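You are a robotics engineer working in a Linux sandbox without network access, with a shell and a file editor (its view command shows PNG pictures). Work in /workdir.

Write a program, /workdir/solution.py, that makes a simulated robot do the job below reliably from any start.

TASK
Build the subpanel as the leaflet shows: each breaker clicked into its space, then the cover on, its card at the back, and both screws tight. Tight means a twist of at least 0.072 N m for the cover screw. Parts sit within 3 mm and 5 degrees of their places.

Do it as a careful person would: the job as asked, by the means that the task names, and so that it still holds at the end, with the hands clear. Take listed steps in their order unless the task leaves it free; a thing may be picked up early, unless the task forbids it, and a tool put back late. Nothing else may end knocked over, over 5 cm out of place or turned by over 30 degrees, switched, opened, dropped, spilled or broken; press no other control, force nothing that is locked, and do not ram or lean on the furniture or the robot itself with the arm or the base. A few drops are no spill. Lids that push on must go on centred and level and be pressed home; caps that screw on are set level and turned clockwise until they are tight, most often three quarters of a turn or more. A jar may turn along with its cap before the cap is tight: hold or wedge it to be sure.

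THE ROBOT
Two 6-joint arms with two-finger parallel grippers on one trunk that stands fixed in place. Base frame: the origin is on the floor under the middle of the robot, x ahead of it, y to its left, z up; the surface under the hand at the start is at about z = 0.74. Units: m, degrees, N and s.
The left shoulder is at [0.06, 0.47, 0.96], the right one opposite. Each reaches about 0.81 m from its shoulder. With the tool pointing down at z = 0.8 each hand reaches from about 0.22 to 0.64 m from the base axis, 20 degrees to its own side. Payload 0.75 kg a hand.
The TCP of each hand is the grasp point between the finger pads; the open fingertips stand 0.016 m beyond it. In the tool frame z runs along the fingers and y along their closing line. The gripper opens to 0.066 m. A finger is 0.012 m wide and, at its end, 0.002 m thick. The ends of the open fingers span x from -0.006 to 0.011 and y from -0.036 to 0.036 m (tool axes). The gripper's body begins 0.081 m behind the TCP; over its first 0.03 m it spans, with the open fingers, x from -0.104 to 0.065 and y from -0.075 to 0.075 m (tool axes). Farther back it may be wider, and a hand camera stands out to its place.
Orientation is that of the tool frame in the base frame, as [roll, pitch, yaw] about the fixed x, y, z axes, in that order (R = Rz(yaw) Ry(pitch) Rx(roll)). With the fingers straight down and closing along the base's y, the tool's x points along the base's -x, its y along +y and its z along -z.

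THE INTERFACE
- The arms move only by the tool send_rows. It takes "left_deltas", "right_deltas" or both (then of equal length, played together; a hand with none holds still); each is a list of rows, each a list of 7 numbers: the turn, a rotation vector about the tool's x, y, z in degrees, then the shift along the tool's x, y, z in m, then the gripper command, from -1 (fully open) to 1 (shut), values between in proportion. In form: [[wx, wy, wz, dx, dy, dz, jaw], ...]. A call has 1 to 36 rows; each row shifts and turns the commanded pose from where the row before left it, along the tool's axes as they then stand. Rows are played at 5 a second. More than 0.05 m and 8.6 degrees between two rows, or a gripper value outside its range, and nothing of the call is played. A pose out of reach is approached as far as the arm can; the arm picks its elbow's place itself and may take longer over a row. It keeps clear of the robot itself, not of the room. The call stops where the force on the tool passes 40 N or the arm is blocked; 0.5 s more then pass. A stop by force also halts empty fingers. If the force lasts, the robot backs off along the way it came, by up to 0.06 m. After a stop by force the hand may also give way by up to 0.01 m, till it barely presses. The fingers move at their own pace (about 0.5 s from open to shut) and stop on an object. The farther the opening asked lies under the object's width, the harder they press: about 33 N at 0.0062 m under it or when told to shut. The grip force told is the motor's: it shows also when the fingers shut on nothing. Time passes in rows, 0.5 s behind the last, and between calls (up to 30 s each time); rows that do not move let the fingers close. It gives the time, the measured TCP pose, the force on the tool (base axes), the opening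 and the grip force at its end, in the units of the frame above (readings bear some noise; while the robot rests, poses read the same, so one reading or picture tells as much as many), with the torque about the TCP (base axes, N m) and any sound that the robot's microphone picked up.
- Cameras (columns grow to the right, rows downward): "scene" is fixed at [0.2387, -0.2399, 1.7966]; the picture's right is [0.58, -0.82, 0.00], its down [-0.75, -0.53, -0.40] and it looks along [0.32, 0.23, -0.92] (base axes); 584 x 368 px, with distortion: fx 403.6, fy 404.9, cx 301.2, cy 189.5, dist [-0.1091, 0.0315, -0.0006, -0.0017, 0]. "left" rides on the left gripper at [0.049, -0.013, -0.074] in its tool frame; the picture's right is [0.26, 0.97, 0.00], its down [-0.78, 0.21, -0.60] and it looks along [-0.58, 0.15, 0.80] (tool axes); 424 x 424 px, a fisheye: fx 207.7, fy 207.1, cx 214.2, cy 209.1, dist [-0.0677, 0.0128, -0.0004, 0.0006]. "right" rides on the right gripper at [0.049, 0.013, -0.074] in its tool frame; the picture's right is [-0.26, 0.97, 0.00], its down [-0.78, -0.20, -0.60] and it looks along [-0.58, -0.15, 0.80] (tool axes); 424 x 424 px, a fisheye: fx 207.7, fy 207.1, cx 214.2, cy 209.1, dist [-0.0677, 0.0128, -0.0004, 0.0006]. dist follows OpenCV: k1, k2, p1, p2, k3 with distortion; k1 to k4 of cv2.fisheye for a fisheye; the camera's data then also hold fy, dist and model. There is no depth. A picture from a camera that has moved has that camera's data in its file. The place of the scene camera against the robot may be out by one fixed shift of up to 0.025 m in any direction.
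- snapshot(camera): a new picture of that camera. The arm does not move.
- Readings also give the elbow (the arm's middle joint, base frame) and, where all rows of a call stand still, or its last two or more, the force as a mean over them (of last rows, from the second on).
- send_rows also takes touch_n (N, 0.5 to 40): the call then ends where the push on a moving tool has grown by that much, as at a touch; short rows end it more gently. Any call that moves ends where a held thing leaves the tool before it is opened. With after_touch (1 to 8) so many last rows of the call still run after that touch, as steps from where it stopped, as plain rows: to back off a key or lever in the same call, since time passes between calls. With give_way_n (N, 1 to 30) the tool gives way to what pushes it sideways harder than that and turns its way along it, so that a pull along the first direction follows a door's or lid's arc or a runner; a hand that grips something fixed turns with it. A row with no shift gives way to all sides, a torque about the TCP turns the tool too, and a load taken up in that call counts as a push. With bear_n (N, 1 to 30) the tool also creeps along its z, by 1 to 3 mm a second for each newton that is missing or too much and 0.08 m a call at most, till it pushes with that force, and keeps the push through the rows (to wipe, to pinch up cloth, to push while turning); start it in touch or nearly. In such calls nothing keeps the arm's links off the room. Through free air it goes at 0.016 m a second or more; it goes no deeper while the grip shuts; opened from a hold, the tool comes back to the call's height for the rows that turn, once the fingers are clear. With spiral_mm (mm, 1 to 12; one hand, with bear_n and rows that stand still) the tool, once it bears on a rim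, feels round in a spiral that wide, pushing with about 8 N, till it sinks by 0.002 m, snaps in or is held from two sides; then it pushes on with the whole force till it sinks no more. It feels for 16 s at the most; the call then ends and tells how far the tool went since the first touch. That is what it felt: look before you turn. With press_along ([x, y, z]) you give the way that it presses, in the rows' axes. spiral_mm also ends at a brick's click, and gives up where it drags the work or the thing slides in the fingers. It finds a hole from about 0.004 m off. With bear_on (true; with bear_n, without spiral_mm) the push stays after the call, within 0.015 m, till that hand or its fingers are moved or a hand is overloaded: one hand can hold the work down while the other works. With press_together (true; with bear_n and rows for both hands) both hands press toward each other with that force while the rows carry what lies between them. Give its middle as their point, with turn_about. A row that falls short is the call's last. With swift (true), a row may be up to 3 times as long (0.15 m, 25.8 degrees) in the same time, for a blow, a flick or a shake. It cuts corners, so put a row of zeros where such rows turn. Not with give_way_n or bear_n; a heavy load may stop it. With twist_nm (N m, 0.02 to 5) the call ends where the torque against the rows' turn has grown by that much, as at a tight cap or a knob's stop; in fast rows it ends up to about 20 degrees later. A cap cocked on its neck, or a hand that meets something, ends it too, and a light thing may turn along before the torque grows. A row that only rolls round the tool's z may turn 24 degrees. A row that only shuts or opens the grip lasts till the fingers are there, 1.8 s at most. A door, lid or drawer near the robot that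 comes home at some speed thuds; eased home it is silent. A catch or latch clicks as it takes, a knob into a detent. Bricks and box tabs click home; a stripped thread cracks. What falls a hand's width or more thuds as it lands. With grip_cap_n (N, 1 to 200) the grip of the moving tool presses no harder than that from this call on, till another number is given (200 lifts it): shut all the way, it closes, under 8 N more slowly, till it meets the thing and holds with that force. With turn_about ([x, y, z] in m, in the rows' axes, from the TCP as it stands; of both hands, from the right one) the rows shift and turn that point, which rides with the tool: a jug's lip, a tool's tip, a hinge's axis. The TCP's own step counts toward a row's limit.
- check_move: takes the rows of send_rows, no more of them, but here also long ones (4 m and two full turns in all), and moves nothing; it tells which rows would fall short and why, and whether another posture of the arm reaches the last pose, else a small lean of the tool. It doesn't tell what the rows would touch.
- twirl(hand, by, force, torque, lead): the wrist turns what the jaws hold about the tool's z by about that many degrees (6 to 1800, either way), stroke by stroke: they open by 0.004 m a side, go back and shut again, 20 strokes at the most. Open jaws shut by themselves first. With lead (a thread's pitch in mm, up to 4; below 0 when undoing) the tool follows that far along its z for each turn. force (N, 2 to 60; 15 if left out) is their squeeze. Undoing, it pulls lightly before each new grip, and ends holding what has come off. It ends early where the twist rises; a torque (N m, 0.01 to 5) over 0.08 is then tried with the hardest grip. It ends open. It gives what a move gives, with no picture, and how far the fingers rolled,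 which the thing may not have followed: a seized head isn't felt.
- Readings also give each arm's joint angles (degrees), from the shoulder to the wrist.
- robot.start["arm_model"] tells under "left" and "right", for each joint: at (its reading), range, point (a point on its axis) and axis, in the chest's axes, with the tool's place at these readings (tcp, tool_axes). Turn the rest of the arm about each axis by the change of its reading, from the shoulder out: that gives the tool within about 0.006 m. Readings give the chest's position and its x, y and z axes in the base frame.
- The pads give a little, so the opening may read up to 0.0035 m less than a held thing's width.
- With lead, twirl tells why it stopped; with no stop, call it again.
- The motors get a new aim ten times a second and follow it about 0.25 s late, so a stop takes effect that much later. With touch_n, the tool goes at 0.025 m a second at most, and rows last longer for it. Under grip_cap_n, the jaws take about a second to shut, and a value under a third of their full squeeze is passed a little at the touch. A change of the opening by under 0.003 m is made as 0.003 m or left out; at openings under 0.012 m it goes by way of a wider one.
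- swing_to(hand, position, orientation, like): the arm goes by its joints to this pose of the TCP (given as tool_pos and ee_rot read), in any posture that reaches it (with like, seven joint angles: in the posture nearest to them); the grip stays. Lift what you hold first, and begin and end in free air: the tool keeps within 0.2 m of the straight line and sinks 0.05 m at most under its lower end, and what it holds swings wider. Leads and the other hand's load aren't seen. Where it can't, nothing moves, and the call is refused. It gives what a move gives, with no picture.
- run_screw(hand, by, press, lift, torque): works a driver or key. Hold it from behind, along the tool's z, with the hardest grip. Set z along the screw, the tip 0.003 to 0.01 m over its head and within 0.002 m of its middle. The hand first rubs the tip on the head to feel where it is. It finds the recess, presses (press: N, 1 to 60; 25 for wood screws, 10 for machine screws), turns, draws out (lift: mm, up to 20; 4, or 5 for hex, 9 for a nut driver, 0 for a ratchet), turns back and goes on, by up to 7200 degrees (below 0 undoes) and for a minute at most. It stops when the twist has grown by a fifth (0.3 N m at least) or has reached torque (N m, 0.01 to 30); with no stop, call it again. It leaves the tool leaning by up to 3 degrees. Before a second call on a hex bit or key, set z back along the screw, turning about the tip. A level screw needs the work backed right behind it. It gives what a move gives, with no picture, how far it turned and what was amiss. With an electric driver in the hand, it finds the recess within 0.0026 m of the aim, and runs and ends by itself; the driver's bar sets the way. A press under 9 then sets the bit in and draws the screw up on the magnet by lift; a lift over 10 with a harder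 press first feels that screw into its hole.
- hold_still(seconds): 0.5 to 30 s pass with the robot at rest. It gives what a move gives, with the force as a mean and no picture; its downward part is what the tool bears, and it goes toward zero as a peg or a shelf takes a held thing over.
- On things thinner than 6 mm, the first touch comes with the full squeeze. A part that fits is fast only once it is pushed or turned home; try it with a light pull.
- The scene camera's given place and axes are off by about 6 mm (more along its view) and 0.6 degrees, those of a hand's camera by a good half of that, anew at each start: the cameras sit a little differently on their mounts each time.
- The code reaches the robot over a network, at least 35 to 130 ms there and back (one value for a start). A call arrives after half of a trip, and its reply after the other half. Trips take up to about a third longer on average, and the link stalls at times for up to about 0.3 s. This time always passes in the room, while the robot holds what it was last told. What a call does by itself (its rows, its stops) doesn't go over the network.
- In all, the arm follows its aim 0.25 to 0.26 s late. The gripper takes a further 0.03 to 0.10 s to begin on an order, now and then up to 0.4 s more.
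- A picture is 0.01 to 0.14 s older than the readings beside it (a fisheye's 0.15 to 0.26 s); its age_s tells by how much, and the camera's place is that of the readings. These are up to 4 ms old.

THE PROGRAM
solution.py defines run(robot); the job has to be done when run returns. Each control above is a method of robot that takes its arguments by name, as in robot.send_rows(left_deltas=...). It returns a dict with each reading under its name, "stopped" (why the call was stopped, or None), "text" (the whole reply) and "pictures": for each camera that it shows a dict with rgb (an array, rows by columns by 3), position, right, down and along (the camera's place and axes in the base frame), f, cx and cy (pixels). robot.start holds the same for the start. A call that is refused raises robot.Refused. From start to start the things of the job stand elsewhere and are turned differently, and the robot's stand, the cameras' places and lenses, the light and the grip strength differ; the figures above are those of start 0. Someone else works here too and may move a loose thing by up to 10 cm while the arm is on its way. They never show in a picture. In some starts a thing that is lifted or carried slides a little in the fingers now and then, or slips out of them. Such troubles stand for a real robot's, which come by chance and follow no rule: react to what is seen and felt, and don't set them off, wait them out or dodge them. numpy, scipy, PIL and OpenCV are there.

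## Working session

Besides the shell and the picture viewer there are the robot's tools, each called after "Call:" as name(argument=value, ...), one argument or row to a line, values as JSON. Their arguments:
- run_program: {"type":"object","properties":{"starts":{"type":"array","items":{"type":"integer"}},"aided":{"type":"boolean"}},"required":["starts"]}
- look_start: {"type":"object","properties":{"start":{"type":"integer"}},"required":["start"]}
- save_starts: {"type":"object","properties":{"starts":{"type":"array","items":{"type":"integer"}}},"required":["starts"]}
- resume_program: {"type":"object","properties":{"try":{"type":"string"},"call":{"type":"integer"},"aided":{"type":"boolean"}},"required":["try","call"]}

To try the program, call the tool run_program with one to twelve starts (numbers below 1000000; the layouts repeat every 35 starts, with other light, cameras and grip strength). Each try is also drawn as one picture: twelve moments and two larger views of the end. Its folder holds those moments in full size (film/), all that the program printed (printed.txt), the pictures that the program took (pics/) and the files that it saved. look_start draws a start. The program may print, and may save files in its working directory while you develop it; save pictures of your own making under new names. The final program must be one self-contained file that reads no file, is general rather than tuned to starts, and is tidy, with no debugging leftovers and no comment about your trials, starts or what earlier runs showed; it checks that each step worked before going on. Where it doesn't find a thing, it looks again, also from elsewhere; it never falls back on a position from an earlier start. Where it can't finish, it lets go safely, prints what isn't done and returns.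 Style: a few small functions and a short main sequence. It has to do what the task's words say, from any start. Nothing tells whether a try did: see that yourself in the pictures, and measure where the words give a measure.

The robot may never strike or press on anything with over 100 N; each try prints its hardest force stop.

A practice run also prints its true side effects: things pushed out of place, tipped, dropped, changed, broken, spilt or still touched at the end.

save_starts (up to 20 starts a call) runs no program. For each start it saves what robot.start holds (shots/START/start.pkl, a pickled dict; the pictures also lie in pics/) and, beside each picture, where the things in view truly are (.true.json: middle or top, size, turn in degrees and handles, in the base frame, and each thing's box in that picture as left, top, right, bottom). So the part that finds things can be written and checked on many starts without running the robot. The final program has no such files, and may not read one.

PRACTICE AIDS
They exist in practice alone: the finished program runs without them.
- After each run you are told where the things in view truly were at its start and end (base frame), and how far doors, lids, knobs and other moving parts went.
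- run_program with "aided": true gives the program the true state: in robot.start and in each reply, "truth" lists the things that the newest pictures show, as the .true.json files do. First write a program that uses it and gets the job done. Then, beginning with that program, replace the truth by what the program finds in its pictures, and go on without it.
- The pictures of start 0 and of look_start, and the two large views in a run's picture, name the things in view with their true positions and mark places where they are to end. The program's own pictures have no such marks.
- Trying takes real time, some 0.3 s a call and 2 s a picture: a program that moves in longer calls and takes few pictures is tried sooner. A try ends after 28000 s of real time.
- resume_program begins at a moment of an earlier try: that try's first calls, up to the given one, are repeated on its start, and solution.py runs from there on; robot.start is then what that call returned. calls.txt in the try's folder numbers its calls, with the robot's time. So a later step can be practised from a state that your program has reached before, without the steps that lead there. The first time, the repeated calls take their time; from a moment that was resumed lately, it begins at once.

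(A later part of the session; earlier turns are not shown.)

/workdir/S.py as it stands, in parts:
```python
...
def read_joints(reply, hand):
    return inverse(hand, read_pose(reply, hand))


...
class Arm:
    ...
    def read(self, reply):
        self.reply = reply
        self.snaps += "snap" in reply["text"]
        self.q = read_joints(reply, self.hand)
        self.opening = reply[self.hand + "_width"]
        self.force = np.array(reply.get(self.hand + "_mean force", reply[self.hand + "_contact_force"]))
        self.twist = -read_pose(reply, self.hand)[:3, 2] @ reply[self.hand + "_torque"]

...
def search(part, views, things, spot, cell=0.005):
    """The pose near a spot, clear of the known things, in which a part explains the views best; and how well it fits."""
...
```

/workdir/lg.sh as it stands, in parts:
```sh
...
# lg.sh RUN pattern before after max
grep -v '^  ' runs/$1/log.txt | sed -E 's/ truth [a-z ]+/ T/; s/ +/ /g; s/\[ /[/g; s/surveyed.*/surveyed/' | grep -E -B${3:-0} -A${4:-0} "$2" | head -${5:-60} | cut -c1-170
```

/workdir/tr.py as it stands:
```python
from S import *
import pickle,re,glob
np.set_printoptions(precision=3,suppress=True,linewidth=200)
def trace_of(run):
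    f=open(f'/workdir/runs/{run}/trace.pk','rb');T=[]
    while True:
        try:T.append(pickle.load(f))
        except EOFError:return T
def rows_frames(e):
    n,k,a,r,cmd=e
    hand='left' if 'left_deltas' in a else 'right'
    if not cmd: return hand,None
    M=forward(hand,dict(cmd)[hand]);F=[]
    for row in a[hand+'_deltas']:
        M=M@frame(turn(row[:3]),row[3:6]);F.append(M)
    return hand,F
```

```bash
cd /workdir && cat > t_creep4.py <<'E'
import glob,re,numpy as np
for p in sorted(glob.glob('runs/05[12]_*/log.txt')):
    run=p.split('/')[1];L=open(p).read().split('\n');tap=0
    for i,l in enumerate(L):
        if ' facing ' in l: tap=0
        if '  feel ' in l:
            st=np.array([[float(x) for x in re.split('[,/]',w)] for w in l.split('feel')[1].split()[:-1]]);tap+=1
            b=st[:,3]-min(3,np.median(st[:3,3]))
            if '051' in run:
                m=re.search(r'\((\d+), (8[12]\d)\)',L[i+1]);lab=('T' if ' True' in L[i+1] else 'f')+(f'{m[1]}' if m else '')
            else: lab='f' if 'entered' not in L[i+1] else ('X' if 'None' in next(x for x in L[i:] if 'twirl' in x) else 'T')
            if (b>1.8).sum()>3 or tap>1: print(run[9:],tap,lab,' '.join(f"{h:.1f}"+('*' if x>2.5 else "'" if x>1.8 else '') for h,x in zip(st[:,2],b) if h<2.5 or x>1.8))
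E
python3 t_creep4.py | sed -E 's/ -/ /g' | cut -c1-230
```

```text
100 1 T12 2.0 1.6 1.4* 0.6 0.2 0.6 0.9' 0.9 0.8 0.6* 1.0* 1.0* 1.1* 1.1' 1.2' 1.2* 1.3' 1.5' 1.6' 1.7 1.8* 1.8' 1.9' 2.0' 2.2 2.7 3.2 3.3 3.7 4.4
100 1 T2 2.1 1.8 0.7 0.4 0.4 0.3' 0.5* 0.5* 0.2' 0.6 1.5 2.0 2.8 3.2 3.5 4.0 4.8
49 1 f2 2.3 1.4 0.6 0.2 0.2 0.1' 0.1* 0.3 0.5* 0.2* 0.2* 0.3* 0.4* 0.5* 0.6* 0.8* 0.9* 1.0* 1.1* 1.1* 1.2* 1.1* 1.2* 1.2* 1.3* 1.3' 1.5*
49 2 T1 2.2 1.3 0.9 0.2 0.1 0.7 1.1 1.2* 1.4* 1.1* 1.5 2.0 2.1 2.4 3.3 3.7 4.4
49 1 f2 2.4 2.4 2.4* 2.0* 2.2* 2.1* 2.0' 2.2* 1.8' 1.9* 1.8* 1.7' 1.8' 1.8* 1.8 1.8* 1.7* 1.6' 1.5' 1.4' 1.4' 1.3' 1.4 0.6 0.3 0.7 0.7' 1.1*
49 2 f1 1.4 1.1 0.6 0.3 0.7 0.8* 0.8 0.9 1.0 1.2' 1.2 1.3 1.5* 1.7* 1.8* 1.9 2.0* 2.1* 2.3* 2.4* 2.5' 2.6 2.7* 2.8* 2.8* 2.9* 3.0* 3.1* 3.1 3.1* 3.2* 3.2*
49 3 T2 2.0 1.0 0.5 0.7 1.1 1.3' 2.2 2.6 3.3 4.3
54 1 f15 1.9 1.6 1.0 0.2 0.4 1.0 1.3 1.3 1.5* 1.6 1.5* 1.5* 1.5* 1.6 1.7* 1.9* 2.0' 2.2* 2.3 2.5* 2.8* 2.7 2.9* 3.4 3.5* 3.5 3.4* 3.5' 3.6* 4.0* 4.1* 4.2* 4.4* 4.4* 4.5* 4.5* 4.6* 4.8* 5.2*
54 2 T36 2.3 1.8 1.5 0.6 0.3 1.0 1.2 1.5 1.6 2.6 2.9 3.3 3.4 3.5' 3.3' 3.3* 3.3* 3.3* 3.4* 3.6* 3.7* 3.7* 3.8* 4.0* 4.6* 6.0
54 1 f2 2.4 2.4 1.5 1.1 1.0 0.3 0.8 0.7 0.8' 0.9' 0.8 0.9 1.0' 1.0' 1.1* 1.2' 1.6' 1.6* 1.5 1.5* 1.7* 2.1' 2.1 2.2 2.4 2.5* 2.7* 2.7 2.8* 2.9* 3.3 3.3* 3.5* 3.5* 3.6* 3.8* 3.9' 3.8* 3.9*
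54 2 T15 2.1 1.7 1.5 0.5 0.5 0.6 1.2 1.5 1.8 1.9' 2.0* 1.9' 2.0' 2.0 1.9* 2.2* 2.1* 2.1 2.2* 2.2* 2.5* 2.6* 2.8* 3.1' 3.1* 3.1* 3.3' 3.3* 3.4 3.5' 3.8 4.1* 4.2'
55 1 f6 1.8 0.9 0.0 0.2 0.1 0.2' 0.3 0.4 0.6* 0.7* 0.7* 0.9' 1.1* 1.1 1.2 1.3* 1.6' 1.6* 1.7* 1.8' 2.0 2.1* 2.3' 2.4 2.6* 2.6* 2.7* 2.7* 2.8 3.0 3.0 3.2' 3.2* 3.3* 3.4*
55 2 f6 1.9 1.3 0.3 0.2 0.7 1.1 1.3 1.3 1.7' 1.5 1.7 2.3 3.1 3.3' 3.5* 3.5' 3.4 3.5 3.4* 3.5* 3.6* 3.5* 3.6* 3.7* 3.8* 4.0* 4.0* 4.0* 4.0* 4.2* 4.3* 4.2* 4.3* 4.4* 4.6* 4.7* 4.7* 4.8* 4.8* 4.9* 5.0*
55 3 T7 1.9 1.4 1.2 0.2 0.6 1.3 1.9 2.4 2.8 2.7 2.8' 3.3 4.6
87 1 f6 2.9* 2.7* 2.7* 3.0* 3.0* 2.8* 2.8* 2.8* 2.9* 3.0* 2.7* 2.7* 2.6* 2.6*
87 2 T7 2.3 2.1 1.5 1.1 0.9* 0.6* 0.2 0.4 0.7 1.7 1.8 2.6 3.5 3.9 4.5
124 1 T 1.9 1.7 1.2 1.3 1.2* 1.1' 0.6 0.4 1.1 1.2 1.2 1.4* 1.5* 1.4* 1.3* 1.3' 1.8 2.0 1.9 2.2* 2.4* 2.6' 2.9 3.2' 3.4 3.5* 3.8* 3.9* 4.1* 5.0' 5.8
127 1 f 1.9 1.6 1.0 0.1 0.0 0.5 0.6 0.8 0.8* 0.7* 0.8* 0.9 1.2* 1.3* 1.5* 1.9' 1.9 2.2* 2.5* 2.6* 2.6* 2.6' 2.5' 2.8*
127 2 f 1.7 1.0 0.7 0.1 0.4 0.6 0.6' 0.7' 0.7' 0.5' 0.6' 0.6' 0.7* 0.7' 1.0' 1.0' 1.1 1.4* 1.2' 1.2' 1.2*
127 3 f 1.5 0.6 0.0 0.3 0.6 1.0 1.0 1.0 1.3' 1.4* 1.7' 1.2' 1.2* 1.7* 1.9* 1.9 2.0* 2.0* 2.2' 2.6 3.1* 2.9' 2.8' 2.9'
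127 4 X 1.9 1.3 1.0 0.8 0.1 0.3 1.6 1.9 2.1 2.7 3.6 3.6 3.6' 3.6* 3.9* 4.0* 4.4* 5.2* 5.5* 5.7* 7.0* 7.5* 8.6* 9.2 9.9'
127 1 f 2.4 1.9 1.6 0.5 0.2 0.4 0.9 1.7 2.0 2.0' 2.0 2.1* 2.2* 2.2' 2.3 2.3* 2.5' 2.6' 2.5* 2.5* 2.7* 2.8 3.1 3.1* 3.2* 3.6* 3.7
127 2 f 2.4 1.9 0.4 0.0 0.0 0.5 0.9 1.3 1.3 1.5* 1.6* 1.5* 1.5* 1.5* 1.4* 1.7' 2.0* 1.9* 1.9' 2.3 2.3 2.4* 2.5 2.6' 3.0* 2.8*
127 3 X 1.9 2.0 1.2 0.3 0.3 0.7 1.5 1.9 2.3 2.6 2.9 3.8 3.7' 3.8' 3.9* 4.0* 4.1* 4.6* 5.1* 5.7* 6.0* 6.4* 6.7* 7.6* 8.1* 9.0* 9.9' 10.4'
127 1 f 2.2 2.0 1.0 0.6 0.6 0.7 1.3 1.3 1.3* 1.4 1.5 1.7* 1.8* 1.8' 1.7* 1.9* 2.0* 2.1* 2.2' 2.4' 2.6 2.7* 2.8' 2.8' 2.6
127 2 f 2.4 1.5 1.2 0.8 0.3 0.2 0.8 1.2 1.9 2.7 3.1 3.0 3.0' 2.8 3.0* 3.1 3.1' 3.3* 3.4* 3.4* 3.4* 3.5* 3.5* 3.6* 3.6* 3.7* 4.0* 4.3' 4.4* 4.4* 4.6*
127 3 X 2.2 1.3 0.8 0.3 0.6 1.1 1.8 2.3 2.3 2.4 3.8 4.5
130 1 f 3.5* 2.8* 3.1* 2.5* 2.4* 2.2' 2.2' 2.1* 2.1* 2.0* 1.8* 1.6 1.4* 1.5' 1.5
130 2 T 1.8 1.3 0.2 0.0 0.5 0.7 1.0 1.8 2.3 2.7 3.4 4.1 4.5
133 1 X 2.4 1.8 1.5 0.7 0.2 0.1 0.8 1.7 1.7 1.8 1.8' 1.9 2.1* 2.3* 2.4* 2.4' 2.6 2.8* 2.9 3.0* 3.2* 3.3 3.6 3.7* 4.2* 4.4' 4.7
133 1 f 1.0 1.0 0.9 0.8' 0.8' 0.8* 0.8* 0.7* 0.7* 0.5* 0.5* 0.5* 0.4* 0.3* 0.4 0.3* 0.2* 0.2'
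133 2 f 2.0 1.1 0.9 0.5 0.5' 0.3' 0.1' 0.0* 0.0 0.1 0.2 0.2* 0.3* 1.3 2.4 2.4 2.6 2.9* 2.7' 3.1 3.2' 3.4* 3.3* 3.5* 3.4 3.6 3.7 3.9* 4.2* 4.1*
133 3 X 2.4 1.1 0.6 0.5 0.1 0.6 1.3 1.7 2.2 2.4' 2.3* 2.4 2.3 2.4* 2.5* 2.4* 2.9* 2.8* 3.1' 3.5 3.6' 3.7* 3.8* 4.3 5.7* 5.8' 6.3'
136 1 T 2.4 1.9 1.6 0.9 0.5 0.0 0.0* 0.3* 0.2' 0.1* 0.2 0.1* 0.2* 0.0* 0.1* 0.0* 2.1 2.0* 2.7 3.2 4.2
```

```bash
cd /workdir && for s in 130 126; do echo == $s; sed -n '/CHECKPOINT down/,$p' runs/052_start$s/log.txt | sed -E 's/ +/ /g; s/\[ /[/g; s/ [0-9]+s\]/]/; s/surveyed.*(\(.driver[^)]*\)).*/surveyed \1/; s/; the commanded.*//' | grep -v -E "side driver|inspect|aimed|confirm box|search" | uniq -f1 | cut -c1-230 ; done
```

```text
== 130
[1353] CHECKPOINT down
[1358] confirm driver 0.3724 [-2.5 -0.6 0.1 0.1 0. -1. ] v177
[1363] taken driver 0.0325 [0.5 -0.4 1. 0.1 0.2 -0.2]
[1365] !! send_rows stopped in row 9 (right hand): the held thing left the tool
[1365] SETBACK the right arm was stopped on its way
[1446] surveyed ('driver', array([0.306, -0.416, 0.754])
[1446] CHECKPOINT down
[1451] confirm driver 0.3835 [-0.9 5.6 -0.3 -0.1 0. 0.3] v178
[1455] taken driver 0.0326 [0.7 0.3 0.2 -0. 0.2 0.3]
[1476] circle [2.8654 7.316 0.3836 -2.5521] [0.0961 0.0338 0.098 -0.0814 -0.1451 -0.1121 -0.049 0.1596] length 170.10414867313978 -5.346981113023094 [0.0045 -0.0714 -0.1487] 0.0315
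[1498] set [10.2 5.8 5.8 5.8 5.8] [1.1 2.2] [-2.49 -4.78 8. ]
[1505] turn 25:0.02/-0.4 50:0.02/-0.3 75:0.06/-0.4 100:0.05/-0.8 125:0.05/-4.2 150:0.01/-4.3 175:0.04/-4.3 unwound 175 0.04 0.0315 [3.05 4.62 12.42] [0.6 3.1]
[1516] set [3.1 -1.5 -2.1 -2.1 -2. ] [0.2 0.6] [-3.08 -5.06 4.44]
[1523] turn 25:-0.01/-2.2 50:0.04/-2.5 75:0.02/-2.1 100:0.02/-2.5 125:0.02/-2.6 150:0.06/-2.6 174:0.03/-2.7 unwound 174 0.03 0.0311 [1.84 3.46 9.14] [1. -1.3]
[1545] set [6.3 3.5 0.7 -1.2 -1.2 -1.2 -1.2] [0.3 1.7] [-2.42 -4.32 3.42]
[1552] turn 25:0.01/-0.9 50:0.05/-1.5 75:0.01/-1.6 100:0.05/-1.6 125:0.05/-1.6 150:-0.03/-2.1 174:0.01/-1.7 unwound 174 0.01 0.0311 [-2.71 -4.29 1.68] [0.3 -0.3]
[1571] circle [-11.441 0.6886 -0.032 2.3388] [0.12 -0.0306 -0.0712 0.0181 0.0588 -0.0667 -0.1076 0.0793] length 164.75716756011673 4.751450770939631 [0.0061 -0.0714 -0.146 ] 0.0311
[1583] set [12. 11.3 8.7 7.3 7.3 7.3 7.4] [1.9 -0.2] [-3.1 -3.61 7.88]
[1590] turn 25:-0.01/-2.4 50:0.01/-2.5 75:-0.03/-2.4 100:0.08/-3.4 123:0.28/-3.5 127:0.35/-3.5 unwound 125 -0.05 0.0311 [-4.36 0.62 14.71] [-1.4 0.9]
[1609] circle [-10.2879 0.7384 0.1623 1.5258] [0.3505 0.0294 -0.1203 -0.0414 0.1087 -0.1875 -0.3389 0.1996] length 169.50861833105634 3.0634873444995616 [0.0032 -0.076 -0.1536] 0.0311
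[1620] set [11.2 11.2 11.2 11.2] [1.3 1.7] [-1.55 -1.06 12.21]
[1627] turn 25:0.03/-0.0 50:0.02/-0.0 75:0.01/-0.2 100:-0.02/-0.9 125:0.00/-1.1 150:0.04/-1.1 175:0.01/-1.2 unwound 175 0.01 0.0311 [-0.89 1.69 12.9 ] [-2.9 3.4]
[1638] set [6.8 1.7 -0.5 -0.5 -0.5 -0.5] [-1.4 -1.9] [-3.2 -6.2 5.23]
[1645] turn 25:0.05/-0.2 50:0.05/-0.2 75:0.02/-0.4 100:0.04/-0.5 124:-0.01/-0.3 149:0.01/-0.6 174:-0.00/-0.5 unwound 174 -0.0 0.0311 [-2.03 -1.27 10.92] [-2.6 1.1]
[1662] set [-0.4 -2. -2.2 -2.3 -2.3] [0.9 -0.8] [-1.34 -2.62 7.45]
[1668] turn 25:0.01/-2.6 50:-0.01/-2.6 75:-0.01/-3.5 99:0.27/-3.5 103:0.25/-3.6 unwound 100 -0.01 0.0311 [-4.8 -5.55 4.42] [-2.5 0.7]
[1671] !! send_rows stopped in row 32 (right hand): the force on the tool passed its limit at 40 N (the readings are from after the stop)
[1673] CHECKPOINT 8
== 126
[1639] CHECKPOINT down
[1645] confirm driver 0.4342 [1.7 -0.1 1. -0.4 -0.3 2.8] v214
[1650] taken driver 0.0317 [-1.4 -1.3 0.8 -0. 0.4 0.9]
[1652] held driver 0.6273 [-0.4 -0.7 3.4 0.6 -1.1 -0.4] v215
[1657] confirm driver 0.458 [-0.6 -1.3 -3. 0. 0.6 -1.2] v216
[1660] confirm driver 0.4235 [-4.8 -0.2 0.3 0. -0.2 0.4] v217
[1665] taken driver 0.0323 [0.2 -1. 1.4 -0.2 0.1 0.4]
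[1686] circle [8.681 -1.162 0.0713 -0.7587] [-0.0836 -0.3479 -0.1563 0.4477 0.2581 -0.208 -0.0182 0.1082] length 169.41774648297306 -0.7112750711437523 [0.0439 -0.113 -0.1176] 0.0314
[1699] set [8.8 4.9 2.8 -0.6 -0.6 -0.7 -0.7] [-0.5 -0.2] [-3.6 -6.4 2.39]
[1706] turn 25:-0.02/-0.5 49:-0.02/-3.2 75:-0.04/-3.5 100:0.04/-3.4 125:0.00/-3.9 150:0.01/-3.9 175:0.04/-3.9 unwound 175 0.04 0.0314 [-1.35 -1.13 8.04] [2.3 -0. ]
[1718] set [8.9 3.7 -1.8 -3.7 -3.7 -3.7 -3.7] [0.8 -1.5] [-5. -7.22 5.64]
[1725] turn 25:0.01/-3.8 50:0.03/-3.9 75:0.04/-4.1 100:0.03/-3.9 125:0.02/-4.1 150:0.05/-4.5 175:0.04/-5.1 unwound 175 0.04 0.0314 [0.21 -1.44 8.57] [0.5 -1. ]
[1735] set [0.1 -4.6 -4.7 -4.7 -4.7] [-1.3 0.7] [-2.84 -4.07 4.86]
[1742] turn 25:0.01/-4.7 50:0.05/-4.6 75:0.04/-4.6 100:0.05/-4.7 124:0.07/-4.6 149:0.01/-4.5 174:0.06/-4.7 unwound 174 0.06 0.0314 [2.48 3.37 10.2 ] [1.4 0.2]
[1761] circle [3.8759 -5.8664 1.3335 -3.3187] [-0.3415 -0.0568 0.0277 0.0614 -0.0227 0.2514 0.3365 -0.2561] length 168.7064714118293 -2.968009338661178 [0.0464 -0.1161 -0.1038] 0.0314
[1777] set [11. 9. 8. 5.6 3.2 0.9 0.9 0.9 0.9] [-0.4 0.4] [-3.04 -1.99 4.35]
[1784] turn 25:0.03/0.3 49:0.05/0.2 74:0.02/0.1 99:-0.01/-2.4 124:-0.02/-3.9 149:0.02/-3.9 173:0.04/-4.0 unwound 173 0.04 0.0314 [-3.7 -2.28 8.71] [-2.6 -1.8]
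[1797] set [6.5 3. -0.9 -1.1 -1.1 -1.2] [0.1 0.9] [-2.91 -1.93 6.64]
[1808] turn 25:0.00/-4.5 50:0.08/-4.7 75:0.00/-4.6 100:0.10/-5.0 105:0.06/-5.1 129:0.08/-5.0 154:0.10/-4.8 159:0.10/-4.9 163:0.09/-4.9 168:0.06/-5.1 192:0.05/-5.1 unwound 192 0.05 0.0288 [-5.3 -2.42 11.97] [-3.3 -1. ]
[1824] set [6.9 4.7 2.5 0.1 -1. -3.2 -4.7 -5.2 -5.2 -5.3] [-3.4 -0.2] [-0.95 -0.64 6.8 ]
[1832] turn 25:0.04/-5.5 50:0.07/-5.4 74:0.08/-5.7 99:0.03/-5.6 124:0.06/-5.4 148:0.04/-5.4 173:0.08/-5.1 178:0.06/-5.2 unwound 178 0.06 0.0282 [-4.02 -1.67 12.34] [-1.8 1. ]
[1851] circle [18.8698 -4.7794 0.6498 -2.4003] [0.2026 -0.156 -0.2288 -0.063 0.0102 0.0892 0.016 0.1298] length 165.73846207316814 -2.3123939692886357 [0.0483 -0.1063 -0.11 ] 0.0275
[1858] !! send_rows stopped in row 14 (right hand): the held thing left the tool
[1858] SETBACK the right arm was stopped on its way
[1940] surveyed ('driver', array([0.452, -0.226, 0.756])
[1940] CHECKPOINT down
[1945] confirm driver 0.3202 [-0.7 0.6 -3.4 -0.3 -0.1 0.9] v232
[1949] taken driver 0.025 [-0.4 0.5 1.2 -0.1 0.1 -0.1]
[1951] held driver 0.6064 [-0. 1.7 -1.1 -21.2 4.7 2.8] v233
[1956] confirm driver 0.4524 [-2.2 -2.3 -1.8 -0.3 0.1 1. ] v234
[1959] confirm driver 0.4054 [-1.3 -3. -0.8 0. 0. -1.2] v235
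[1964] taken driver 0.0288 [-0.6 -0.7 -0.1 0.3 0.2 -0.2]
[1966] held driver 0.6477 [-1.9 -1. -7.1 3.5 2.8 -0.7] v236
[1971] confirm driver 0.3679 [1.2 -0.7 -0.9 -0. -0. 0.9] v237
[1974] confirm driver 0.2435 [1. -1.8 -0.7 0.4 0.4 -0.7] v238
[1977] taken driver 0.0288 [0.1 -0.4 1.9 -0.4 -0.2 0.5]
[1999] circle [-2.4128 -0.0803 -0.6119 -4.0793] [-0.1506 -0.2089 -0.0561 0.1103 -0.0419 0.0958 0.2487 0.0028] length 172.53976293512184 -7.445675981614562 [0.0111 -0.0729 -0.1394] 0.0291
[2015] !! send_rows stopped in row 9 (right hand): the held thing left the tool
[2017] circle [-2.0221 -0.1784 -0.2782 -0.1935] [-0.1663 0.3542 0.4115 -0.3011 -0.3588 0.0561 0.1136 -0.1091] length 165.09408695350731 -0.0579724829084366 [0.0564 -0.1149 -0.1453] 0.0
[2026] SETBACK the driver is not in the fingers
[2119] hunt driver 0.2771 v248
[2119] hunt driver 0.2771 v249
[2119] hunt driver 0.2771 v250
[2119] hunt driver 0.2771 v251
[2132] hunt driver 0.3178 v252
[2132] hunt driver 0.3178 v253
[2132] hunt driver 0.3178 v254
[2132] hunt driver 0.3178 v255
[2132] surveyed ('driver', array([0.444, -0.148, 0.808])
[2137] confirm driver 0.3681 [-5.6 -0.2 -2. 0. -0.5 -1.4] v256
[2143] taken driver 0.032 [0.4 1.2 -0.7 0.2 -0.2 -0.1]
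[2146] held driver 0.6155 [-0.3 -0.2 4.1 1.8 1.2 -0.1] v257
[2151] confirm driver 0.475 [-1.3 3.1 -2.7 0.4 0.3 -0.3] v258
[2151] CHECKPOINT down
[2154] confirm driver 0.4483 [-4.5 4.2 -0. -0.2 -0.2 0.3] v259
[2159] taken driver 0.0326 [0.9 0.1 0.8 0.3 0.5 -0.6]
[2180] circle [5.4673 0.7664 -0.7598 -0.4572] [0.1111 -0.088 -0.1247 -0.2253 -0.1887 0.2393 0.2022 0.0741] length 170.10414867313978 -0.5989691505048365 [0.0135 -0.0719 -0.142 ] 0.0314
[2193] set [11.7 6.6 1.2 -0. -1.5 -1.5 -1.5 -1.5] [-1.2 0.5] [1.03 2.59 10.78]
[2199] turn 25:0.15/-0.0 29:0.18/-0.0 34:0.22/-0.0 38:0.22/-0.2 42:0.25/-0.2 unwound 40 -0.02 0.0314 [-2.27 -3.28 4.74] [-0.1 0.5]
[2218] circle [5.4211 0.641 -0.2371 0.1148] [-0.1406 -0.0631 -0.0769 0.2586 0.2723 -0.0407 -0.0548 -0.1548] length 169.50517952263493 0.18105882388798775 [0.0554 -0.1073 -0.1037] 0.0314
[2234] set [10.4 8.4 6.3 4.1 1.7 -0.5 -0.6 -0.6 -0.6] [-1.1 0.2] [-2.87 -2.43 6.97]
[2240] turn 25:-0.03/-0.2 50:0.01/-0.1 74:0.06/-2.9 98:0.26/-3.0 101:0.37/-3.1 unwound 99 -0.01 0.0314 [-3.91 0.6 4.4 ] [-1.8 0.5]
[2244] laid [0.5452 1.0816 1.9537 -0.0721 -0.0936 -0.0693] [-3.95 3.2 3.62]
[2247] confirm driver 0.4612 [0.5 -3.1 -5.2 -1.1 -1.1 -1.9] v270
[2247] CHECKPOINT 8
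```

View /workdir/runs/052_start130/film.png

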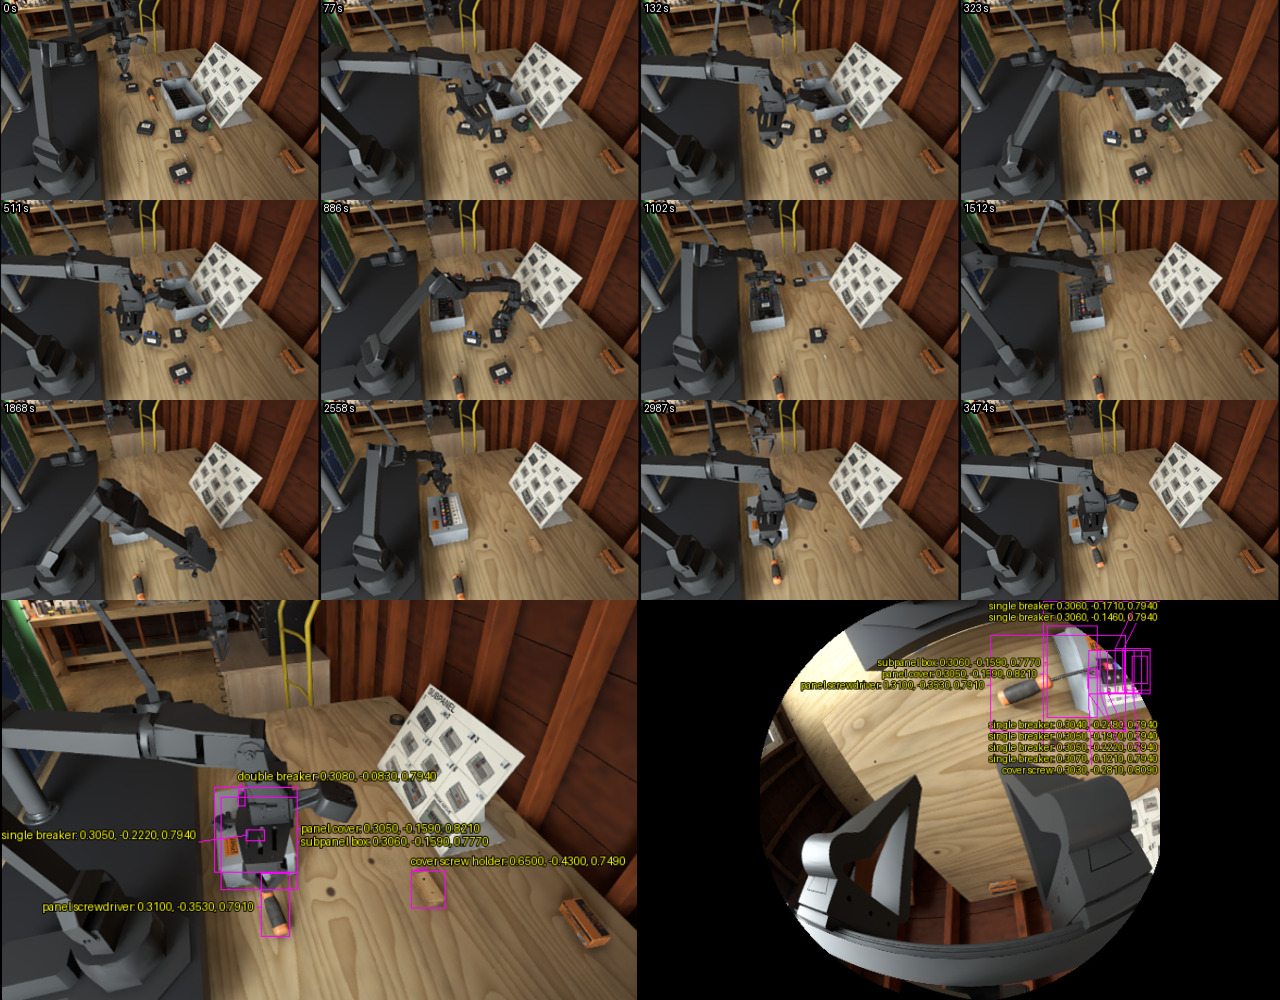

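```bash
cd /workdir && cat > t_drv.py <<'E'
import glob,re,sys,numpy as np
for p in sorted(glob.glob(f'runs/{sys.argv[1]}_*/log.txt')):
    run=p.split('/')[1];L=open(p).read().split('\n');out=[]
    for l in L:
        if ' circle ' in l:
            c=[float(x) for x in l.split('circle [')[1].split(']')[0].split()];ln=l.split('length')[1].split()
            out.append(f"\n  ({c[0]:.0f},{c[1]:.0f} L{float(ln[0]):.0f}{float(ln[1]):+.0f} w{float(l.split()[-1])*1000:.1f})")
        if '  set ' in l: h=l.split('[')[2].split(']')[0].split()[-1]
        if '  turn ' in l:
            st=np.array([[float(x) for x in re.split('[:/]',w)] for w in l.split('turn')[1].split('unwound')[0].split()])
            out.append(f"{h}>{st[-1,2]}"+(f" TIGHT@{st[-1,0]:.0f}" if min(st[-2:,1])>.215 else f" max{st[:,1].max():.2f}")+';')
        if 'SETBACK' in l and out: out.append('SETBACK')
    print(run[9:],*out)
E
python3 t_drv.py 052; grep -h "run down" runs/052_*/log.txt | awk '{printf "%d ", $6}'
```

```text
124 
  (3,-10 L170-3 w31.6) 0.2>-1.1 TIGHT@71; 
  (6,-8 L167-2 w31.3) 1.1>-0.3 TIGHT@33;
125 
  (7,-1 L170-1 w31.0) -0.2>-0.3 TIGHT@133; 
  (7,-1 L170+0 w31.0) 3.7>0.1 max0.04; -2.>-3.0 TIGHT@58;
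126 
  (9,-1 L169-1 w31.4) -0.7>-3.9 max0.04; -3.7>-5.1 max0.05; -4.7>-4.7 max0.07; 
  (4,-6 L169-3 w31.4) 0.9>-4.0 max0.05; -1.2>-5.1 max0.10; -5.3>-5.2 max0.08; 
  (19,-5 L166-2 w27.5) SETBACK 
  (-2,-0 L173-7 w29.1) 
  (-2,-0 L165-0 w0.0) SETBACK 
  (5,1 L170-1 w31.4) -1.5>-0.2 TIGHT@42; 
  (5,1 L170+0 w31.4) -0.6>-3.1 TIGHT@101;
127
128 
  (3,10 L170-4 w31.4) 2.2>-4.9 max0.09; -4.3>-5.5 max0.07; -5.3>-5.6 max0.10; 
  (-4,1 L167-1 w31.2) 0.2>-1.6 TIGHT@115; 
  (-5,2 L166-1 w30.0) -1.5>-4.8 max0.15; SETBACK SETBACK 
  (-3,1 L173-1 w31.0) 5.>-3.1 TIGHT@104;
129 
  (6,-5 L170-2 w31.3) 0.5>-0.9 TIGHT@58; 
  (6,-4 L168+0 w31.3) 0.8>-1.1 TIGHT@78;
130 
  (3,7 L170-5 w31.5) 5.8>-4.3 max0.06; -2.>-2.7 max0.06; -1.2>-1.7 max0.05; 
  (-11,1 L165+5 w31.1) 7.4>-3.5 TIGHT@127; 
  (-10,1 L170+3 w31.1) 11.2>-1.2 max0.04; -0.5>-0.5 max0.05; -2.3>-3.6 TIGHT@103;
131 
  (3,-2 L170-4 w31.3) 1.1>-0.2 TIGHT@28; 
  (2,-0 L166-2 w31.3) 2.4>-2.8 TIGHT@70;
132 
  (5,-1 L170-2 w31.5) 1.6>-1.3 TIGHT@88; 
  (4,-0 L168+0 w31.2) 1.2>-3.3 TIGHT@144;
133 
  (9,-1 L169+0 w31.2) 1.9>0.0 max0.06; -2.>-3.2 TIGHT@60; 
  (9,-1 L170-0 w31.2) 1.9>-2.7 max0.01; -4.2>-4.7 max0.04; -0.7>-0.6 max0.05; 
  (10,-1 L170-0 w31.2) 1.9>-0.3 max0.03; -0.>-0.5 max0.05; -0.2>-3.6 TIGHT@159;
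135 
  (6,-10 L170-2 w31.5) 1.1>-2.4 max0.03; -0.3>-4.6 max0.05; -4.9>-6.1 max0.11; 
  (19,-14 L168-2 w31.5) 
  (0,-9 L166-0 w31.3) 1.8>-0.2 max0.01; -0.2>-0.5 max0.02; -2.6>-3.3 TIGHT@110; 
  (2,-9 L166+0 w31.3) -1.9>0.1 TIGHT@33;
136 
  (8,3 L170+0 w31.4) 1.1>-2.9 TIGHT@96; 
  (8,2 L170-0 w31.4) 3.2>-5.1 TIGHT@128;
897 913 2299 2309 899 898 1998 2277 899 898 2469 2358 0 47 0 898 898 2086 2137 897 898 2181 2148 899 898 2428 2408 898 899 2668 2815 898 898 2599 2299 0 0 899 898 2292 2625 0 899 0 898 2513 2381 897 896 2219 2266 
```

```bash
cd /workdir && cat > t_drv2.py <<'E'
import glob,re,sys,numpy as np
R=[]
for p in sorted(glob.glob(f'runs/05[12]_*/log.txt')):
    run=p.split('/')[1];L=open(p).read().split('\n');k=0
    for l in L:
        if ' circle ' in l: k=0;c=[round(float(x)) for x in l.split('circle [')[1].split(']')[0].split()[:2]]
        if ' aimed ' in l: am=l.split('aimed')[1].split(']')[0].strip(' [').split()[:2],l.split(']')[2].split()[0]
        if '  set ' in l: h=l.split('[')[2].split(']')[0].split();off=np.array(l.split('[')[3].split(']')[0].split(),float)
        if '  turn ' in l:
            st=np.array([[float(x) for x in re.split('[:/]',w)] for w in l.split('turn')[1].split('unwound')[0].split()]);k+=1
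            if k==1: R.append((min(st[-2:,1])>.215,np.hypot(*off),run[9:],c,off,h[0],h[-1],st[:7,2],l.split('[')[-1]))
for r in sorted(R,key=lambda r:r[:2]): print(int(r[0]),round(r[1],1),*r[2:])
E
python3 t_drv2.py | sed -E 's/ +/ /g; s/\[ /[/g'
```

```text
0 0.0 128 [3, 10] [0. -0.] 8.2 2.2 [-0.1 -0.4 -0.3 -0.4 -0.4 -0.5 -0.5] 0.6 -0.8]
0 0.5 125 [7, -1] [0.2 0.5] 9.6 3.7 [0. 0.1 0. 0.1 0.3 0.2 0.1] 1.2 -0.9]
0 0.5 126 [9, -1] [-0.5 -0.2] 8.8 -0.7 [-0.5 -3.2 -3.5 -3.4 -3.9 -3.9 -3.9] 2.3 -0. ]
0 0.6 126 [4, -6] [-0.4 0.4] 11. 0.9 [0.3 0.2 0.1 -2.4 -3.9 -3.9 -4. ] -2.6 -1.8]
0 1.0 88 [4, 11] [-0.7 -0.7] 10. 1.8 [-0.1 -0.5 -0.3 -0.8 -0.7 -0.6 -1.2] -1.5 2. ]
0 1.3 135 [6, -10] [-0.6 -1.1] 12.3 1.1 [-0.2 -0. -0.1 0.1 -0.2 -0.1 -2.4] -0.3 -1.4]
0 1.6 133 [9, -1] [-1.6 -0.3] 9.3 1.9 [0.1 -0.2 -0.1 -0.6 -1.4 -2. -2.7] 0.6 -2.7]
0 2.1 133 [9, -1] [-1. -1.8] 9.6 1.9 [0.1 -0.2 -0. -0.2 -0.1 -0.2 0. ] 1.7 -2.2]
0 2.1 130 [-10, 1] [1.3 1.7] 11.2 11.2 [-0. -0. -0.2 -0.9 -1.1 -1.1 -1.2] -2.9 3.4]
0 2.4 135 [0, -9] [-1.5 -1.9] 12.1 1.8 [-0.5 -0.3 -0.3 -0.2 -0.4 -0. -0.2] 0.1 -0.2]
0 2.5 130 [3, 7] [1.1 2.2] 10.2 5.8 [-0.4 -0.3 -0.4 -0.8 -4.2 -4.3 -4.3] 0.6 3.1]
0 2.5 128 [-5, 2] [-2.4 -0.6] 9.2 -1.5 [-3. -5. -5.3 -5.6 -6.1 -6. -6. ] 0.3 1.1]
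0 2.5 133 [10, -1] [-2.5 -0.2] 8.1 1.9 [-0. -0.1 -0.1 -0. -0.1 0. -0.3] 1. -0.7]
1 0.1 91 [10, -3] [-0.1 0.1] 11. -0. [-0.2 -0.1 -0.1 -0.1 0.1] -0. -0.3]
1 0.2 128 [-4, 1] [0.2 0.1] 11.3 0.2 [-0.8 -0.8 -0.9 -1.7 -1.8 -1.8 -1.7] -1.5 0.7]
1 0.4 131 [2, 0] [0.3 0.3] 10.3 2.4 [-1.4 -3. -3.3 -3.3 -3.1 -3.1 -2.8] -1. -0.8]
1 0.7 131 [3, -2] [-0.6 -0.4] 9. 1.1 [-0.2 -0.2] 0.2 1.1]
1 0.8 79 [5, 0] [0.7 -0.3] 7.5 -0.3 [-0.1 -0.1 -0.1] 0.4 -0.2]
1 0.8 132 [5, -1] [0.4 0.7] 8.6 1.6 [-0.4 -1.1 -1.5 -1.5 -1.3 -1.3] -0.7 -0.1]
1 0.8 136 [8, 3] [-0.8 -0.1] 8.5 1.1 [-2.1 -2. -2.8 -2.8 -2.8 -2.9 -2.9] 0.1 -1.2]
1 0.8 79 [4, 0] [0.6 0.6] 9. 0.4 [-0.1 -0.1 -1. -1.1 -1.2 -1.2 -1.2] 0.2 -0.3]
1 0.9 88 [0, 5] [-0.8 -0.5] 10.2 0.6 [-1.1 -1.1 -1.3 -1.3 -1.3 -1.3] -0.2 0.3]
1 0.9 99 [3, -3] [0.3 0.9] 11.4 -1.1 [0. 0.2 -0.1] 0.2 -0.1]
1 1.1 126 [5, 1] [-1.1 0.2] 10.4 -0.6 [-0.2 -0.1 -2.9 -3. -3.1] -1.8 0.5]
1 1.2 80 [4, -5] [-0.1 1.2] 11.6 0.6 [-0.9 -0.6 -0.6 -0.5 -0.4 -0.4 -0.8] 0.4 0.3]
1 1.3 125 [7, -1] [-1. 0.8] 5.9 -0.2 [-0.1 -0.1 -0.3 -0.2 -0.3 -0.3 -0.3] -0.2 -0.7]
1 1.3 126 [5, 1] [-1.2 0.5] 11.7 -1.5 [-0. -0. -0. -0.2 -0.2] -0.1 0.5]
1 1.3 80 [4, -5] [-0.1 1.3] 10.3 -0.2 [0.1 0.1 0. 0.1 -0. -0. ] -0.3 -0.3]
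1 1.4 129 [6, -5] [0.9 1.1] 10.9 0.5 [-0.9 -1. -1. -0.9] -0.1 -0.1]
1 1.4 135 [2, -9] [0.8 1.2] 11.9 -1.9 [0. 0.1 0.1] -0. 1.7]
1 1.5 128 [-3, 1] [1.2 0.9] 11. 5. [-2.5 -2.2 -3.1 -3. -3.1] -1.2 -0.6]
1 1.7 88 [0, 4] [-1. -1.4] 7.8 0.3 [-1.2 -1.3] -0.1 0. ]
1 1.9 91 [8, -3] [-0.5 1.8] 8.7 2.9 [-0.2 -1.7 -2.9 -2.6 -2.7 -2.6 -2.9] 2.1 -1.6]
1 1.9 130 [-11, 1] [1.9 -0.2] 12. 7.4 [-2.4 -2.5 -2.4 -3.4 -3.5 -3.5] -1.4 0.9]
1 2.0 124 [3, -10] [2. 0.1] 7.5 0.2 [0.1 -0.8 -0.8 -0.7 -1.1 -1.1 -1.1] 1. 1.5]
1 2.1 136 [8, 2] [1.6 1.3] 10.3 3.2 [-2.6 -3. -3.8 -4.8 -5.2 -5.1] 1.1 -1.8]
1 2.2 129 [6, -4] [1.2 1.9] 11.4 0.8 [0.2 -0.9 -1.1 -1.1] 1.2 -0. ]
1 2.4 124 [6, -8] [2.3 0.8] 7.4 1.1 [-0.4 -0.4 -0.3] 0. 0.9]
1 2.5 132 [4, 0] [-1.6 -1.9] 9.3 1.2 [-0. 0.1 -1.7 -2.2 -3.2 -3.1 -3.1] 0.3 -0.3]
```

```bash
cd /workdir && cat > t_creep5.py <<'E'
import glob,re,pickle,dev,S
from dev import *
from tr import trace_of
A=[];B=[];C=[]
for run in ['052_start124','052_start127','052_start130','052_start133']:
    T=trace_of(run);mv=[t for t in T if t[1]=='send_rows']
    for a,b in zip(mv,mv[1:]):
        if 'right_deltas' in a[2] and 'right_deltas' in b[2] and not a[3]['stopped']:
            ra,rb=np.array(a[2]['right_deltas']),np.array(b[2]['right_deltas'])
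            d=read_joints(b[3],'right')-read_joints(a[3],'right')
            if abs(rb[:,:6]).max()<1e-6 and abs(ra[:,:6]).max()>1e-6: (A if len(ra)<=3 else B).append(np.r_[d,b[3]['t']-a[3]['t']])
    for a,b in zip(T,T[1:]):
        if a[1]=='send_rows' and 'right_deltas' in a[2] and len(a[2]['right_deltas'])<=3 and abs(np.array(a[2]['right_deltas'])[:,:6]).max()>1e-6 and b[1]=='snapshot' and 'right_tool_pos' in b[3]: C.append(np.r_[read_joints(b[3],'right')-read_joints(a[3],'right'),b[3]['t']-a[3]['t']])
for n,x in(('after settle',A),('after long',B),('snap',C)):
    x=np.array(x)
    if len(x): print(n,len(x),np.sqrt((x**2).mean(0)).round(2))
E
python3 t_creep5.py
```

```text
after settle 155 [0.09 0.07 0.11 0.18 0.14 0.29 1.27]
after long 839 [0.05 0.08 0.13 0.12 0.15 0.17 1.46]
```

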